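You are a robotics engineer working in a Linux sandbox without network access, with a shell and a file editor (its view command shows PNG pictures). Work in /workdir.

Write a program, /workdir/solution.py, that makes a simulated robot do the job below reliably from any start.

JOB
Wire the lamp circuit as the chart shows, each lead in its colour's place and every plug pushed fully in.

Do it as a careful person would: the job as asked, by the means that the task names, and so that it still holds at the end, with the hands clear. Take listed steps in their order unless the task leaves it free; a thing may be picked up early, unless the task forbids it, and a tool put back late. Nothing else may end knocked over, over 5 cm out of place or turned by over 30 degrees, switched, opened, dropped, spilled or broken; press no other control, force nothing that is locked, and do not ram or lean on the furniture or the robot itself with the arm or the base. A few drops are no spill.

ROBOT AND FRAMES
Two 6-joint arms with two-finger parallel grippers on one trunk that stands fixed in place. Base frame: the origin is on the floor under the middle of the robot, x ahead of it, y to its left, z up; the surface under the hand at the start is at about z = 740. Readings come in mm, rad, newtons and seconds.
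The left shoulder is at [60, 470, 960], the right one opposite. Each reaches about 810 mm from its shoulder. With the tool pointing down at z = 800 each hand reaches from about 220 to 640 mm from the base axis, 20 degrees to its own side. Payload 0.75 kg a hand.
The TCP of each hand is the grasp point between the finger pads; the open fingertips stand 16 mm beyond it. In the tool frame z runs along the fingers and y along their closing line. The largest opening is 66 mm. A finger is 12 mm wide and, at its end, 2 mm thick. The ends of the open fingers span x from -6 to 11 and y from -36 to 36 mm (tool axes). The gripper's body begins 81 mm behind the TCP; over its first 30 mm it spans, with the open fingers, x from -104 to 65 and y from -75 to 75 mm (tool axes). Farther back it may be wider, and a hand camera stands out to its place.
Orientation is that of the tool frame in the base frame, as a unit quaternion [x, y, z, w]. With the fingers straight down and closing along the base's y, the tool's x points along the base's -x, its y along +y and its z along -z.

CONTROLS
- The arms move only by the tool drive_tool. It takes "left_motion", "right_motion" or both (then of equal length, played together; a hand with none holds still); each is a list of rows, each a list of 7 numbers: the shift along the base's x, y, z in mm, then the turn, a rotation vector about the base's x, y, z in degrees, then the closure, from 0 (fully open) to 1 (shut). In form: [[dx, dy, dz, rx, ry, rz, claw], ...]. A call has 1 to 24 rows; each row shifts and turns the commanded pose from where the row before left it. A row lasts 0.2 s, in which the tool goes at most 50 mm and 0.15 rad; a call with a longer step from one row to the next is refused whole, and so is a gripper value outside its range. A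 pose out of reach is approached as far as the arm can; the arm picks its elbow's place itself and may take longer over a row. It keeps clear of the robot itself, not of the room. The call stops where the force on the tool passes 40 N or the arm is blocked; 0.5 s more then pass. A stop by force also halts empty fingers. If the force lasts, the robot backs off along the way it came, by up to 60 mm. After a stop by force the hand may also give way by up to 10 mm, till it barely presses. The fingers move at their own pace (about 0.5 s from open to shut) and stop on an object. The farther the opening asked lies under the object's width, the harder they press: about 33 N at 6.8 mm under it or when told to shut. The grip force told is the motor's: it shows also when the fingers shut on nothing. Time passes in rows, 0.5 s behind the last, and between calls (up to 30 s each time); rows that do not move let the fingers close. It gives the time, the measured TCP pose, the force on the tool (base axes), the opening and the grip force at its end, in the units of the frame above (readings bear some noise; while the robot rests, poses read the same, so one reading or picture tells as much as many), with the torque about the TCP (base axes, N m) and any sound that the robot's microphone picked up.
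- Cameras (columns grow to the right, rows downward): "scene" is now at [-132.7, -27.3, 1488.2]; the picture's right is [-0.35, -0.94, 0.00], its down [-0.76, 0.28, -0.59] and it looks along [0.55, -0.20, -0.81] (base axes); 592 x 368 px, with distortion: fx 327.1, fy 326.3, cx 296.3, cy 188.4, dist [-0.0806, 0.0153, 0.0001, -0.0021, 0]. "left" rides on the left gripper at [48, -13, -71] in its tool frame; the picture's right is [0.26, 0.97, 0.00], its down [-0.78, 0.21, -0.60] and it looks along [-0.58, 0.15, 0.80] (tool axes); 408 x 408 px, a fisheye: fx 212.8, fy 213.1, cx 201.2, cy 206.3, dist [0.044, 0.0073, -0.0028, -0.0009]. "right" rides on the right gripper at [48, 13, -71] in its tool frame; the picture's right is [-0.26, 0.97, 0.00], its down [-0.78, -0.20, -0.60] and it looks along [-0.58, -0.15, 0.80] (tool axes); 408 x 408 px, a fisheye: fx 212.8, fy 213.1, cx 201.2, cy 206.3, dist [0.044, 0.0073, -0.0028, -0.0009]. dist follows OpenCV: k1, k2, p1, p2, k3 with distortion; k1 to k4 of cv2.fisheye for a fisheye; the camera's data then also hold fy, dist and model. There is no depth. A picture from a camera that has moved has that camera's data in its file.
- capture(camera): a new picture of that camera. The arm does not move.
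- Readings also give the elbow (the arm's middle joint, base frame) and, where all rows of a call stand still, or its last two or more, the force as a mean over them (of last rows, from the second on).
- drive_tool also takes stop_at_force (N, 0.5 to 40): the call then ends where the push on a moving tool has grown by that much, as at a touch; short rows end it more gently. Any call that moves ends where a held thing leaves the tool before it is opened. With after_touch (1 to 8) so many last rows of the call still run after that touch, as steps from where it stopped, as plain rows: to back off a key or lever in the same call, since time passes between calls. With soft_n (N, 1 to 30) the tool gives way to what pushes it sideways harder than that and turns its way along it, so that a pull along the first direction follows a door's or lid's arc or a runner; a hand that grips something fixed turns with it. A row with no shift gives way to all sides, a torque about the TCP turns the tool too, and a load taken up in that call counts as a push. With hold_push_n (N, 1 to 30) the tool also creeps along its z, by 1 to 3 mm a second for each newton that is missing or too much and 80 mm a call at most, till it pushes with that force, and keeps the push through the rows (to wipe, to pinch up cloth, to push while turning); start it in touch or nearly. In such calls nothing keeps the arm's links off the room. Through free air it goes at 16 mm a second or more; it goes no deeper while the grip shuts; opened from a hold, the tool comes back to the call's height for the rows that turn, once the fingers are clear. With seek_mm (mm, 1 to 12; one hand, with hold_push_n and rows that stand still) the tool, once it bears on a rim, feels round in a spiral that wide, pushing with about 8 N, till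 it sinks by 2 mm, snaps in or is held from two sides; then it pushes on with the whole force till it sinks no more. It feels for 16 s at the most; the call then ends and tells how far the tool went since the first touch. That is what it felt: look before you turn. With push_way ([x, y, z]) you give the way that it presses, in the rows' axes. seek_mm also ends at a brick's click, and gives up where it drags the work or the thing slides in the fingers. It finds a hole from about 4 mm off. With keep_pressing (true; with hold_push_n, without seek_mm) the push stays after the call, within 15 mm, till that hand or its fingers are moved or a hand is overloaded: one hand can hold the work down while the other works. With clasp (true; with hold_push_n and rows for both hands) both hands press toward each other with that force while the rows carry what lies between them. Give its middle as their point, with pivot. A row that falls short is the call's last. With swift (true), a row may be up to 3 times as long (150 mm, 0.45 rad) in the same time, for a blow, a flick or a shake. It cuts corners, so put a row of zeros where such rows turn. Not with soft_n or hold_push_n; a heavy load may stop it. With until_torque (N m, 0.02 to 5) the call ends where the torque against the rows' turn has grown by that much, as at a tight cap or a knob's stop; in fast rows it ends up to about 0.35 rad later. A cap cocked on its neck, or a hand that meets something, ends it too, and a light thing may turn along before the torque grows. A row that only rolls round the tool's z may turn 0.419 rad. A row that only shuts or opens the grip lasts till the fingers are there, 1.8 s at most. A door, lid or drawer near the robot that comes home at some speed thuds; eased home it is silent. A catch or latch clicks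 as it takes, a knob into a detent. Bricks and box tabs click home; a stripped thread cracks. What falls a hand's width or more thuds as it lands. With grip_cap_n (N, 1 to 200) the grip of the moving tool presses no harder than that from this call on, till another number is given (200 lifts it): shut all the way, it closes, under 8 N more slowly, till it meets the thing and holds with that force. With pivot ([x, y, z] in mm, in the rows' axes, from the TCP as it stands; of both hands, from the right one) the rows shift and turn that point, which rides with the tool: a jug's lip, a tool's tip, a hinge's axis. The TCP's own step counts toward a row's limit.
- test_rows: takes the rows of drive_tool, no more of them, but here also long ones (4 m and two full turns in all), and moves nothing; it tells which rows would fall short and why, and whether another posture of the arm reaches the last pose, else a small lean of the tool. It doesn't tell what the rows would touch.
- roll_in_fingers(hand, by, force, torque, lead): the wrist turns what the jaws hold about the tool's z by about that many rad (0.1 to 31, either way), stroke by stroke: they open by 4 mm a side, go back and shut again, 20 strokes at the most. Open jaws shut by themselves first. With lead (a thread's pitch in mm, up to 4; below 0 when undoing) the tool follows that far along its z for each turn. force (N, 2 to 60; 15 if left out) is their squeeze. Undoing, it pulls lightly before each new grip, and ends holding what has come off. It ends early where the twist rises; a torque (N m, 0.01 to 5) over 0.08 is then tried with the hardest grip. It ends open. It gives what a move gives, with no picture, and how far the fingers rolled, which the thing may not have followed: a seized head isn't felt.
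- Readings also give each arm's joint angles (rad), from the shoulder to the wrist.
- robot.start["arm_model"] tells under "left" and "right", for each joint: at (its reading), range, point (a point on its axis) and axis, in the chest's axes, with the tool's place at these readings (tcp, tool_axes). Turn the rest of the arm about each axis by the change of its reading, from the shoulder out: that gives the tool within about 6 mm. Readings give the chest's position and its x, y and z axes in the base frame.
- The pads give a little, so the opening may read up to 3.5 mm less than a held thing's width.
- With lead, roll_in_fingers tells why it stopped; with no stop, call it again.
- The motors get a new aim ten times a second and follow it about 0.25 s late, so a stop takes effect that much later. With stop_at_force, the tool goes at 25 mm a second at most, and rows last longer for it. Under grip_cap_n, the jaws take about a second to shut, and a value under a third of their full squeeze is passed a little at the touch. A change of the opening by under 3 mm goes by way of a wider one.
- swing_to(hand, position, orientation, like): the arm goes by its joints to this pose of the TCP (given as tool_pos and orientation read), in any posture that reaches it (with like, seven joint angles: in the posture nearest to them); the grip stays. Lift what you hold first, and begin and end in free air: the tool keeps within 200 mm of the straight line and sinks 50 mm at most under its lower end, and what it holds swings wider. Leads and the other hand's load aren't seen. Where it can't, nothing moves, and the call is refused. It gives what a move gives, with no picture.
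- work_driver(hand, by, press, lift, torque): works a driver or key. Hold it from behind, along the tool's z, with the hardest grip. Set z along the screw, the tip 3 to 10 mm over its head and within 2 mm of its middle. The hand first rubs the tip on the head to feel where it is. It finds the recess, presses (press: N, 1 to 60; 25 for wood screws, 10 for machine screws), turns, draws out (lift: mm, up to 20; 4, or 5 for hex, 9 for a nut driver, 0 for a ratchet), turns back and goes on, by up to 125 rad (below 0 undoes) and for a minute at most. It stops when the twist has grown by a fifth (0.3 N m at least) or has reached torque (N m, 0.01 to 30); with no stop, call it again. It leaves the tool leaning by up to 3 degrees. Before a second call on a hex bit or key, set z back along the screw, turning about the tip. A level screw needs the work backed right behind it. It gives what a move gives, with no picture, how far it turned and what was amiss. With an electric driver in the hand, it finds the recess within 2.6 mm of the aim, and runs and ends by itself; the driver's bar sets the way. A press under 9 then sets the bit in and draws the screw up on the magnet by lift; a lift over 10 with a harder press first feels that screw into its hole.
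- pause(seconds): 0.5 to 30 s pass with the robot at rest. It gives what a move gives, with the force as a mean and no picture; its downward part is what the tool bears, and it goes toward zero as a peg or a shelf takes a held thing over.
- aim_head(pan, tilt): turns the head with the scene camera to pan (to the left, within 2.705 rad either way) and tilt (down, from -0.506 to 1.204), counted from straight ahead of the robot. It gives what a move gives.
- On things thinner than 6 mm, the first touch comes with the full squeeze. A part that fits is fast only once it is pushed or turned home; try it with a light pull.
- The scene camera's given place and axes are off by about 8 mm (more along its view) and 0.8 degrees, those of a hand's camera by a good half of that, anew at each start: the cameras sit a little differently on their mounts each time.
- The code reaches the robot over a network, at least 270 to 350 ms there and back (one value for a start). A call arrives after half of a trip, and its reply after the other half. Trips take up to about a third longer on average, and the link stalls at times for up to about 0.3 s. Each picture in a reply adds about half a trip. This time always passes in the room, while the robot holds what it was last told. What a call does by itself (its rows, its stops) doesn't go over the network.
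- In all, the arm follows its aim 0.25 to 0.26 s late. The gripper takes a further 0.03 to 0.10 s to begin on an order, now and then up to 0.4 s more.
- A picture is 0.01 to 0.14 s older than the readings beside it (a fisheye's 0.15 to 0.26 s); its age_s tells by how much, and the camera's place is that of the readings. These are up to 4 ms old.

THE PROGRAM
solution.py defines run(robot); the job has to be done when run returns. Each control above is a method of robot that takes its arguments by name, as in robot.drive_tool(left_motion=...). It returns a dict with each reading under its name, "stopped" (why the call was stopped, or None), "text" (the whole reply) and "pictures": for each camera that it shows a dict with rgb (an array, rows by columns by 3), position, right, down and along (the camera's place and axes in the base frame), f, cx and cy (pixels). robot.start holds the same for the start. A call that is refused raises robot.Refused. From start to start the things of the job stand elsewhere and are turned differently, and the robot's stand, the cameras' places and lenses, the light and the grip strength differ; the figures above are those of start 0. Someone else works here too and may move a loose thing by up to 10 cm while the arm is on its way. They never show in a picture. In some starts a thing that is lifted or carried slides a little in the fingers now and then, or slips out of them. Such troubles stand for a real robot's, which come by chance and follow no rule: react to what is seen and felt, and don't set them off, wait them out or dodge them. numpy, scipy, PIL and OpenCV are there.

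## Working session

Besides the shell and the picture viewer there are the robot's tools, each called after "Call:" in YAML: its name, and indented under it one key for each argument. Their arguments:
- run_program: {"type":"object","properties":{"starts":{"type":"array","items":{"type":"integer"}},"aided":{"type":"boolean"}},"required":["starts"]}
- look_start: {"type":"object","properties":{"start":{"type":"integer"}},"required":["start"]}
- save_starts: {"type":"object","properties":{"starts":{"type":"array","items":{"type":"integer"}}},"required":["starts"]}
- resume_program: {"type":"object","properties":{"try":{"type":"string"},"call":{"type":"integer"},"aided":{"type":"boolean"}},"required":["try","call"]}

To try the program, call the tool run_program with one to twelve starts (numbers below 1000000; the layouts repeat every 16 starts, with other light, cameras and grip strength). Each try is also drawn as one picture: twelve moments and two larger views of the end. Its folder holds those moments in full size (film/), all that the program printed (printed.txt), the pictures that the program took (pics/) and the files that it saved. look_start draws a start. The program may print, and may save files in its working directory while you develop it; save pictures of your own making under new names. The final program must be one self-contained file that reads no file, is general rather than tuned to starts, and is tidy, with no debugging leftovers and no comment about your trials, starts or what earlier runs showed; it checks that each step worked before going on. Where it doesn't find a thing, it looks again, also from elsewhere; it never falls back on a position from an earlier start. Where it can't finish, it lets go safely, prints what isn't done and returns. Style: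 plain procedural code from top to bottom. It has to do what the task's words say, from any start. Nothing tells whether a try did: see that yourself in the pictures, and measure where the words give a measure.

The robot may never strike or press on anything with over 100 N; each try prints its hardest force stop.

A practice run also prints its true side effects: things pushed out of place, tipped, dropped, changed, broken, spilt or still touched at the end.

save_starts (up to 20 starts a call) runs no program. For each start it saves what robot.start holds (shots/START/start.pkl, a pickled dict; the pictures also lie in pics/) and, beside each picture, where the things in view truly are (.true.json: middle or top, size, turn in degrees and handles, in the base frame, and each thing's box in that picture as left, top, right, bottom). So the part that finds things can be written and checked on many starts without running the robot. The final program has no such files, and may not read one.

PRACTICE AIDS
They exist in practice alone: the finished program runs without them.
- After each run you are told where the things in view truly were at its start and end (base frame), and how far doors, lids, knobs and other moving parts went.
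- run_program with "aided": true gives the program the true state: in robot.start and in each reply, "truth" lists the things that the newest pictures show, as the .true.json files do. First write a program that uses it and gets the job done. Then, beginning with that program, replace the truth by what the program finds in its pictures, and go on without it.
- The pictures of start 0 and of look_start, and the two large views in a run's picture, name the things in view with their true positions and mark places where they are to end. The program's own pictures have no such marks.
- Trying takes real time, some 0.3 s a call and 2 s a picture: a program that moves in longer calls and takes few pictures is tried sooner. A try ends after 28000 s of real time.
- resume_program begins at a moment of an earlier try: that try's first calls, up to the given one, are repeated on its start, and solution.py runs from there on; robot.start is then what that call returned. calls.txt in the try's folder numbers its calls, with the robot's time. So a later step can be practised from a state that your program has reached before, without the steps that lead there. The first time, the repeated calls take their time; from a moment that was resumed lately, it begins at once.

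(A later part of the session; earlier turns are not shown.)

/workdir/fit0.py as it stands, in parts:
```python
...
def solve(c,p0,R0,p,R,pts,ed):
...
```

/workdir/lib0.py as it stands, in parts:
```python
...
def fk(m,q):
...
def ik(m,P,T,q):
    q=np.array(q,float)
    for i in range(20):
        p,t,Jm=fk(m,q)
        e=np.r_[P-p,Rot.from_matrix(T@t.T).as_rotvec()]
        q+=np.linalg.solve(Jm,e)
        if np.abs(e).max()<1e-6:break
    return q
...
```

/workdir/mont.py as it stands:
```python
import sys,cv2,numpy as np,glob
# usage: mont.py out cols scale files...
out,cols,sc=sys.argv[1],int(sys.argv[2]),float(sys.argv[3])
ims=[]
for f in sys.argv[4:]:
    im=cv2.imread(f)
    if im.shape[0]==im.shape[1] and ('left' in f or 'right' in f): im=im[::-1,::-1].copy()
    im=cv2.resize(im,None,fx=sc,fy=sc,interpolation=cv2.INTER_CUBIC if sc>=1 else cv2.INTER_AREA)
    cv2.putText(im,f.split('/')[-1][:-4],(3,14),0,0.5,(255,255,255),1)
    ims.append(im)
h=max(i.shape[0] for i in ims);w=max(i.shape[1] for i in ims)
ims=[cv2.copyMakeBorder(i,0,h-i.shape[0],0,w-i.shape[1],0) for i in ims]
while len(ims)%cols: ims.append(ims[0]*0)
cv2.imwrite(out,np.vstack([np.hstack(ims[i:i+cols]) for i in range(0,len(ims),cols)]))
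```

```bash
cd /workdir && cat > an4.py <<'EOF'
from lib0 import *
np.set_printoptions(precision=1,suppress=True,linewidth=220)
for st in(5,8,15):
    L=pickle.load(open(f'runs/007_start{st}/log.pkl','rb'));S=L[0][2]
    for h in('left','right'):
        m=S['arm_model'][h];R=[]
        for tag,cmd,r in L:
            if tag in('jt',) and cmd and cmd[0]==h:
                q=np.array(r[h+'_joint angles'])[J];qc=ik(m,cmd[1],cmd[2],q)
                p,T,Jm=fk(m,q);e=np.r_[cmd[1]-r[h+'_tool_pos'],(Rot.from_matrix(cmd[2])*Rot.from_quat(r[h+'_orientation']).inv()).as_rotvec()]
                lag=np.linalg.solve(Jm,e)
                F=np.r_[r[h+'_wrist_force'],np.array(r[h+'_moment'])*1000]
                R.append(np.r_[qc,q,lag,Jm.T@F/1000])
        R=np.array(R);qc,q,lag,tau=R[:,:6],R[:,6:12],R[:,12:18]*1000,R[:,18:]
        dq=np.diff(q,axis=0)*1000;lag=lag[1:];tau=tau[1:]
        print(st,h,'q',q.mean(0).round(2).tolist())
        for j in range(6):
            up,dn,z=dq[:,j]>1.5,dq[:,j]<-1.5,abs(dq[:,j])<=1.5
            k=np.polyfit(lag[:,j],tau[:,j],1)
            print('  J',j+1,'up %.1f±%.1f (%d) down %.1f±%.1f (%d)'%(lag[up,j].mean(),lag[up,j].std(),up.sum(),lag[dn,j].mean(),lag[dn,j].std(),dn.sum()),'k %.1f'%(k[0]*1000),'zero at %.1f'%(-k[1]/k[0]),'res %.2f'%np.std(tau[:,j]-np.polyval(k,lag[:,j])))
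        if st==5 and h=='left':
            for j in(0,1,2,4):
                o=np.argsort(dq[:,j]);print(j+1,dq[o,j].round().astype(int).tolist());print('  ',lag[o,j].round(1).tolist())
EOF
python3 an4.py
```

```text
5 left q [0.79, 0.51, 1.87, -0.66, 0.54, 1.32]
  J 1 up 1.6±1.7 (8) down -6.1±2.3 (9) k -33.5 zero at -0.8 res 0.40
  J 2 up 5.8±5.5 (11) down -12.6±3.3 (8) k -57.1 zero at 0.2 res 0.51
  J 3 up -10.1±5.3 (10) down -22.0±3.0 (8) k -139.2 zero at -16.3 res 0.93
  J 4 up 22.1±3.9 (10) down 19.6±6.9 (13) k -5.1 zero at 25.4 res 0.14
  J 5 up 6.8±3.8 (12) down 2.1±5.1 (12) k -23.8 zero at 0.3 res 0.73
  J 6 up -19.4±9.0 (12) down -27.2±6.9 (12) k -6.0 zero at -18.7 res 0.07
1 [-28, -22, -18, -12, -10, -8, -5, -2, -2, -1, 0, 0, 0, 0, 0, 1, 3, 5, 6, 7, 8, 16, 22, 24]
   [-6.4, -3.7, -6.0, -9.6, -9.0, -5.2, -5.6, -2.1, -7.5, -9.4, -4.0, -2.8, -4.6, -9.6, -2.7, 2.1, 1.4, -0.9, 2.0, -0.0, 2.5, 0.1, 2.8, 4.9]
2 [-17, -17, -11, -8, -7, -7, -2, -2, 0, 0, 0, 0, 0, 2, 2, 2, 3, 4, 10, 10, 11, 12, 14, 19]
   [-13.5, -14.3, -12.0, -14.1, -11.6, -17.6, -12.1, -5.3, 10.6, 0.4, -1.5, -1.5, 1.3, 0.6, -9.4, 9.1, 10.4, 5.8, 5.4, 7.8, 6.9, 9.1, 9.8, 8.7]
3 [-49, -24, -18, -10, -4, -3, -2, -2, 0, 0, 0, 0, 0, 0, 2, 3, 4, 5, 7, 9, 14, 17, 19, 25]
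   [-25.6, -17.7, -19.1, -24.0, -24.7, -20.2, -19.2, -25.5, -16.4, -8.1, -20.1, -11.3, -14.1, -17.7, -4.9, -8.5, -17.5, -10.9, -4.2, -15.4, -4.2, -14.1, -4.2, -16.6]
5 [-51, -47, -45, -38, -36, -35, -19, -18, -12, -12, -9, -6, 5, 5, 8, 16, 17, 21, 21, 28, 33, 56, 65, 67]
   [7.9, 1.1, 3.4, 6.1, -2.8, 5.7, 4.4, -4.6, 5.2, 9.0, -6.9, -3.3, 8.0, 8.1, 7.9, 2.9, 3.6, 7.2, 4.4, 6.4, 2.3, 2.7, 15.2, 12.2]
5 right q [0.9, 0.61, 1.67, -0.56, 0.65, 1.3]
  J 1 up 5.7±1.3 (9) down -1.1±1.6 (10) k -51.7 zero at 1.4 res 0.42
  J 2 up 24.7±1.8 (8) down -0.2±3.4 (5) k -83.9 zero at 17.1 res 0.74
  J 3 up -22.8±2.1 (10) down -34.0±3.8 (7) k -192.4 zero at -28.8 res 0.83
  J 4 up 4.0±3.2 (10) down 1.2±7.0 (12) k -10.0 zero at 3.4 res 0.17
  J 5 up 20.5±3.6 (11) down 17.6±2.6 (10) k -57.6 zero at 20.1 res 0.74
  J 6 up 3.3±5.4 (12) down 2.0±5.9 (11) k -1.4 zero at 5.6 res 0.06
8 left q [0.71, 0.59, 1.71, -0.55, 0.57, 1.13]
  J 1 up 4.4±2.9 (9) down -2.7±2.0 (9) k -25.3 zero at 3.5 res 0.40
  J 2 up 11.3±3.7 (11) down -7.1±8.4 (7) k -49.6 zero at 5.3 res 0.43
  J 3 up -14.7±5.2 (10) down -27.6±4.0 (6) k -141.0 zero at -20.9 res 0.87
  J 4 up 5.5±6.2 (11) down 8.7±4.9 (12) k -3.3 zero at 9.4 res 0.14
  J 5 up 13.5±4.7 (11) down 10.8±4.5 (12) k -31.6 zero at 8.7 res 0.81
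  J 6 up -2.5±9.9 (10) down -9.5±7.3 (11) k -3.8 zero at -4.3 res 0.06
8 right q [0.81, 0.71, 1.49, -0.48, 0.7, 1.14]
  J 1 up 6.0±1.7 (9) down -0.2±3.3 (9) k -3.9 zero at 13.2 res 0.37
  J 2 up 26.6±2.8 (6) down 4.3±10.5 (7) k -76.6 zero at 16.5 res 0.69
  J 3 up -27.4±3.7 (11) down -36.9±5.1 (10) k -118.1 zero at -30.6 res 1.15
  J 4 up 4.9±4.6 (11) down -2.2±4.8 (13) k -12.2 zero at 4.1 res 0.18
  J 5 up 19.4±4.4 (12) down 19.0±3.0 (9) k -55.0 zero at 18.2 res 0.72
  J 6 up 6.0±6.6 (10) down 1.9±4.8 (11) k -2.2 zero at 8.1 res 0.09
15 left q [1.08, 0.74, 1.43, -0.53, 0.83, 1.4]
  J 1 up 4.7±1.6 (9) down -5.1±1.5 (7) k -29.6 zero at 4.2 res 0.39
  J 2 up 25.3±1.5 (6) down -0.9±6.7 (10) k -57.6 zero at 16.2 res 0.72
  J 3 up -32.2±4.9 (8) down -42.3±4.5 (10) k -175.1 zero at -38.4 res 0.82
  J 4 up 8.8±3.7 (12) down 2.8±4.3 (11) k -2.3 zero at 18.2 res 0.18
  J 5 up 19.6±3.4 (11) down 17.7±4.6 (13) k -75.4 zero at 16.2 res 0.89
  J 6 up -2.7±4.8 (11) down -7.9±4.3 (11) k -4.0 zero at -3.2 res 0.06
15 right q [0.71, 0.3, 2.27, -0.88, 0.36, 1.52]
  J 1 up 6.5±3.7 (10) down 0.6±3.4 (12) k -5.5 zero at 6.1 res 0.29
  J 2 up 19.8±2.6 (9) down 3.4±4.6 (11) k -47.0 zero at 17.1 res 0.40
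  J 3 up -13.4±3.7 (11) down -24.1±2.8 (10) k -135.9 zero at -18.5 res 0.62
  J 4 up 4.5±6.9 (10) down 10.4±8.9 (14) k -6.0 zero at 11.2 res 0.12
  J 5 up 9.1±3.3 (12) down 9.0±3.8 (11) k -14.4 zero at 6.8 res 0.43
  J 6 up -2.1±10.0 (13) down -2.7±10.0 (10) k -1.3 zero at 3.9 res 0.06
```

```bash
cd /workdir && python3 mont.py tmp/a.png 3 1 runs/007_start{5,8,15}/pics/*0_scene.png shots/{1,11,14}/pics/000_scene.png; ls runs/007_start8/pics/*scene.png runs/009_start5/film
```

```text
runs/007_start8/pics/000_scene.png
runs/007_start8/pics/161_scene.png

runs/009_start5/film:
00_19s.png
01_26s.png
02_26s.png
03_42s.png
04_42s.png
05_57s.png
06_57s.png
07_71s.png
08_71s.png
09_95s.png
10_95s.png
11_97s.png
```

View /workdir/tmp/a.png

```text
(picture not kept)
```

View /workdir/runs/009_start5/film.png

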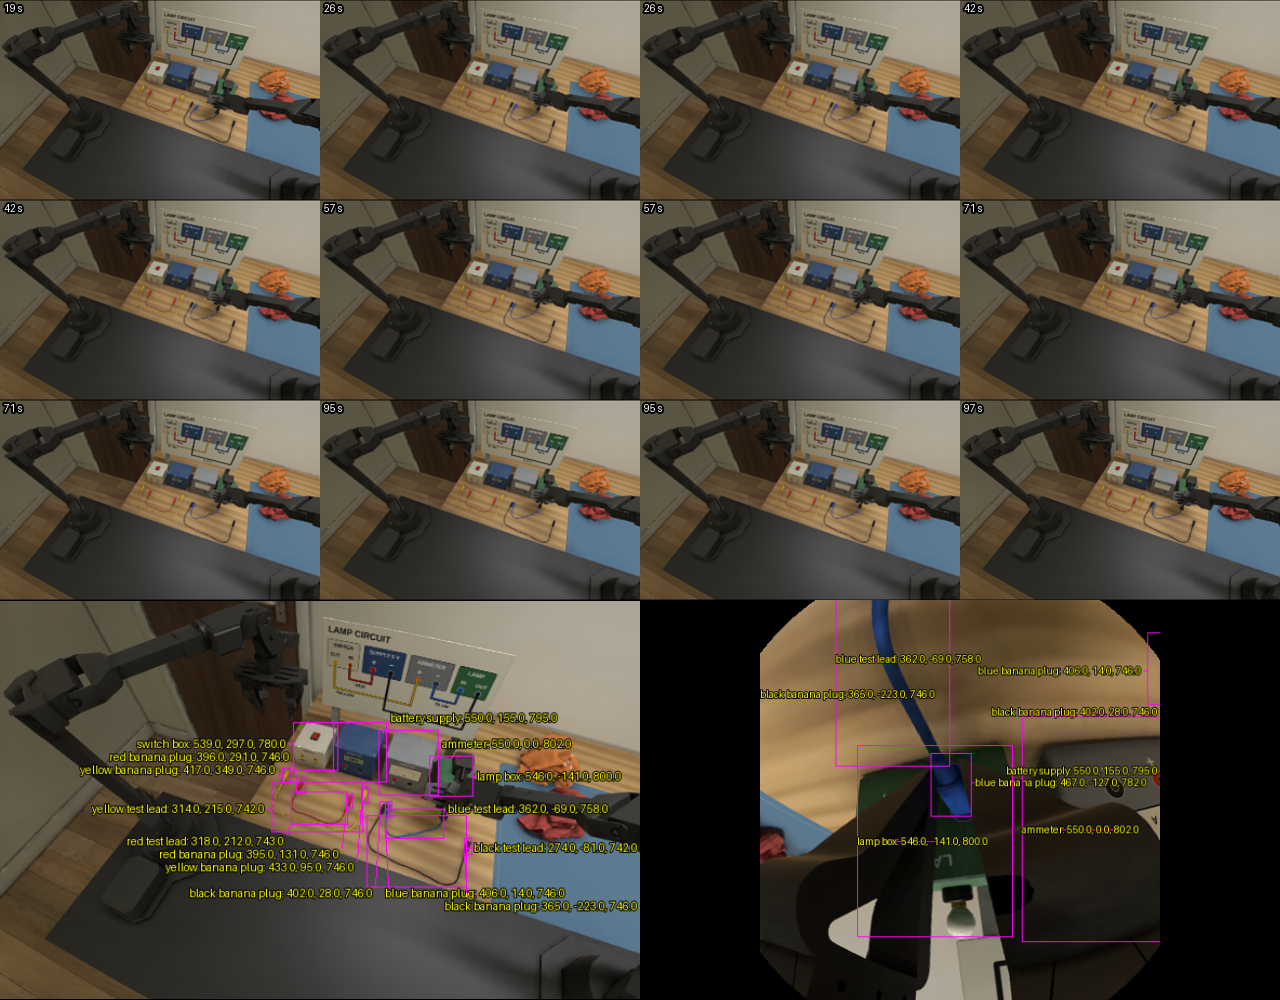

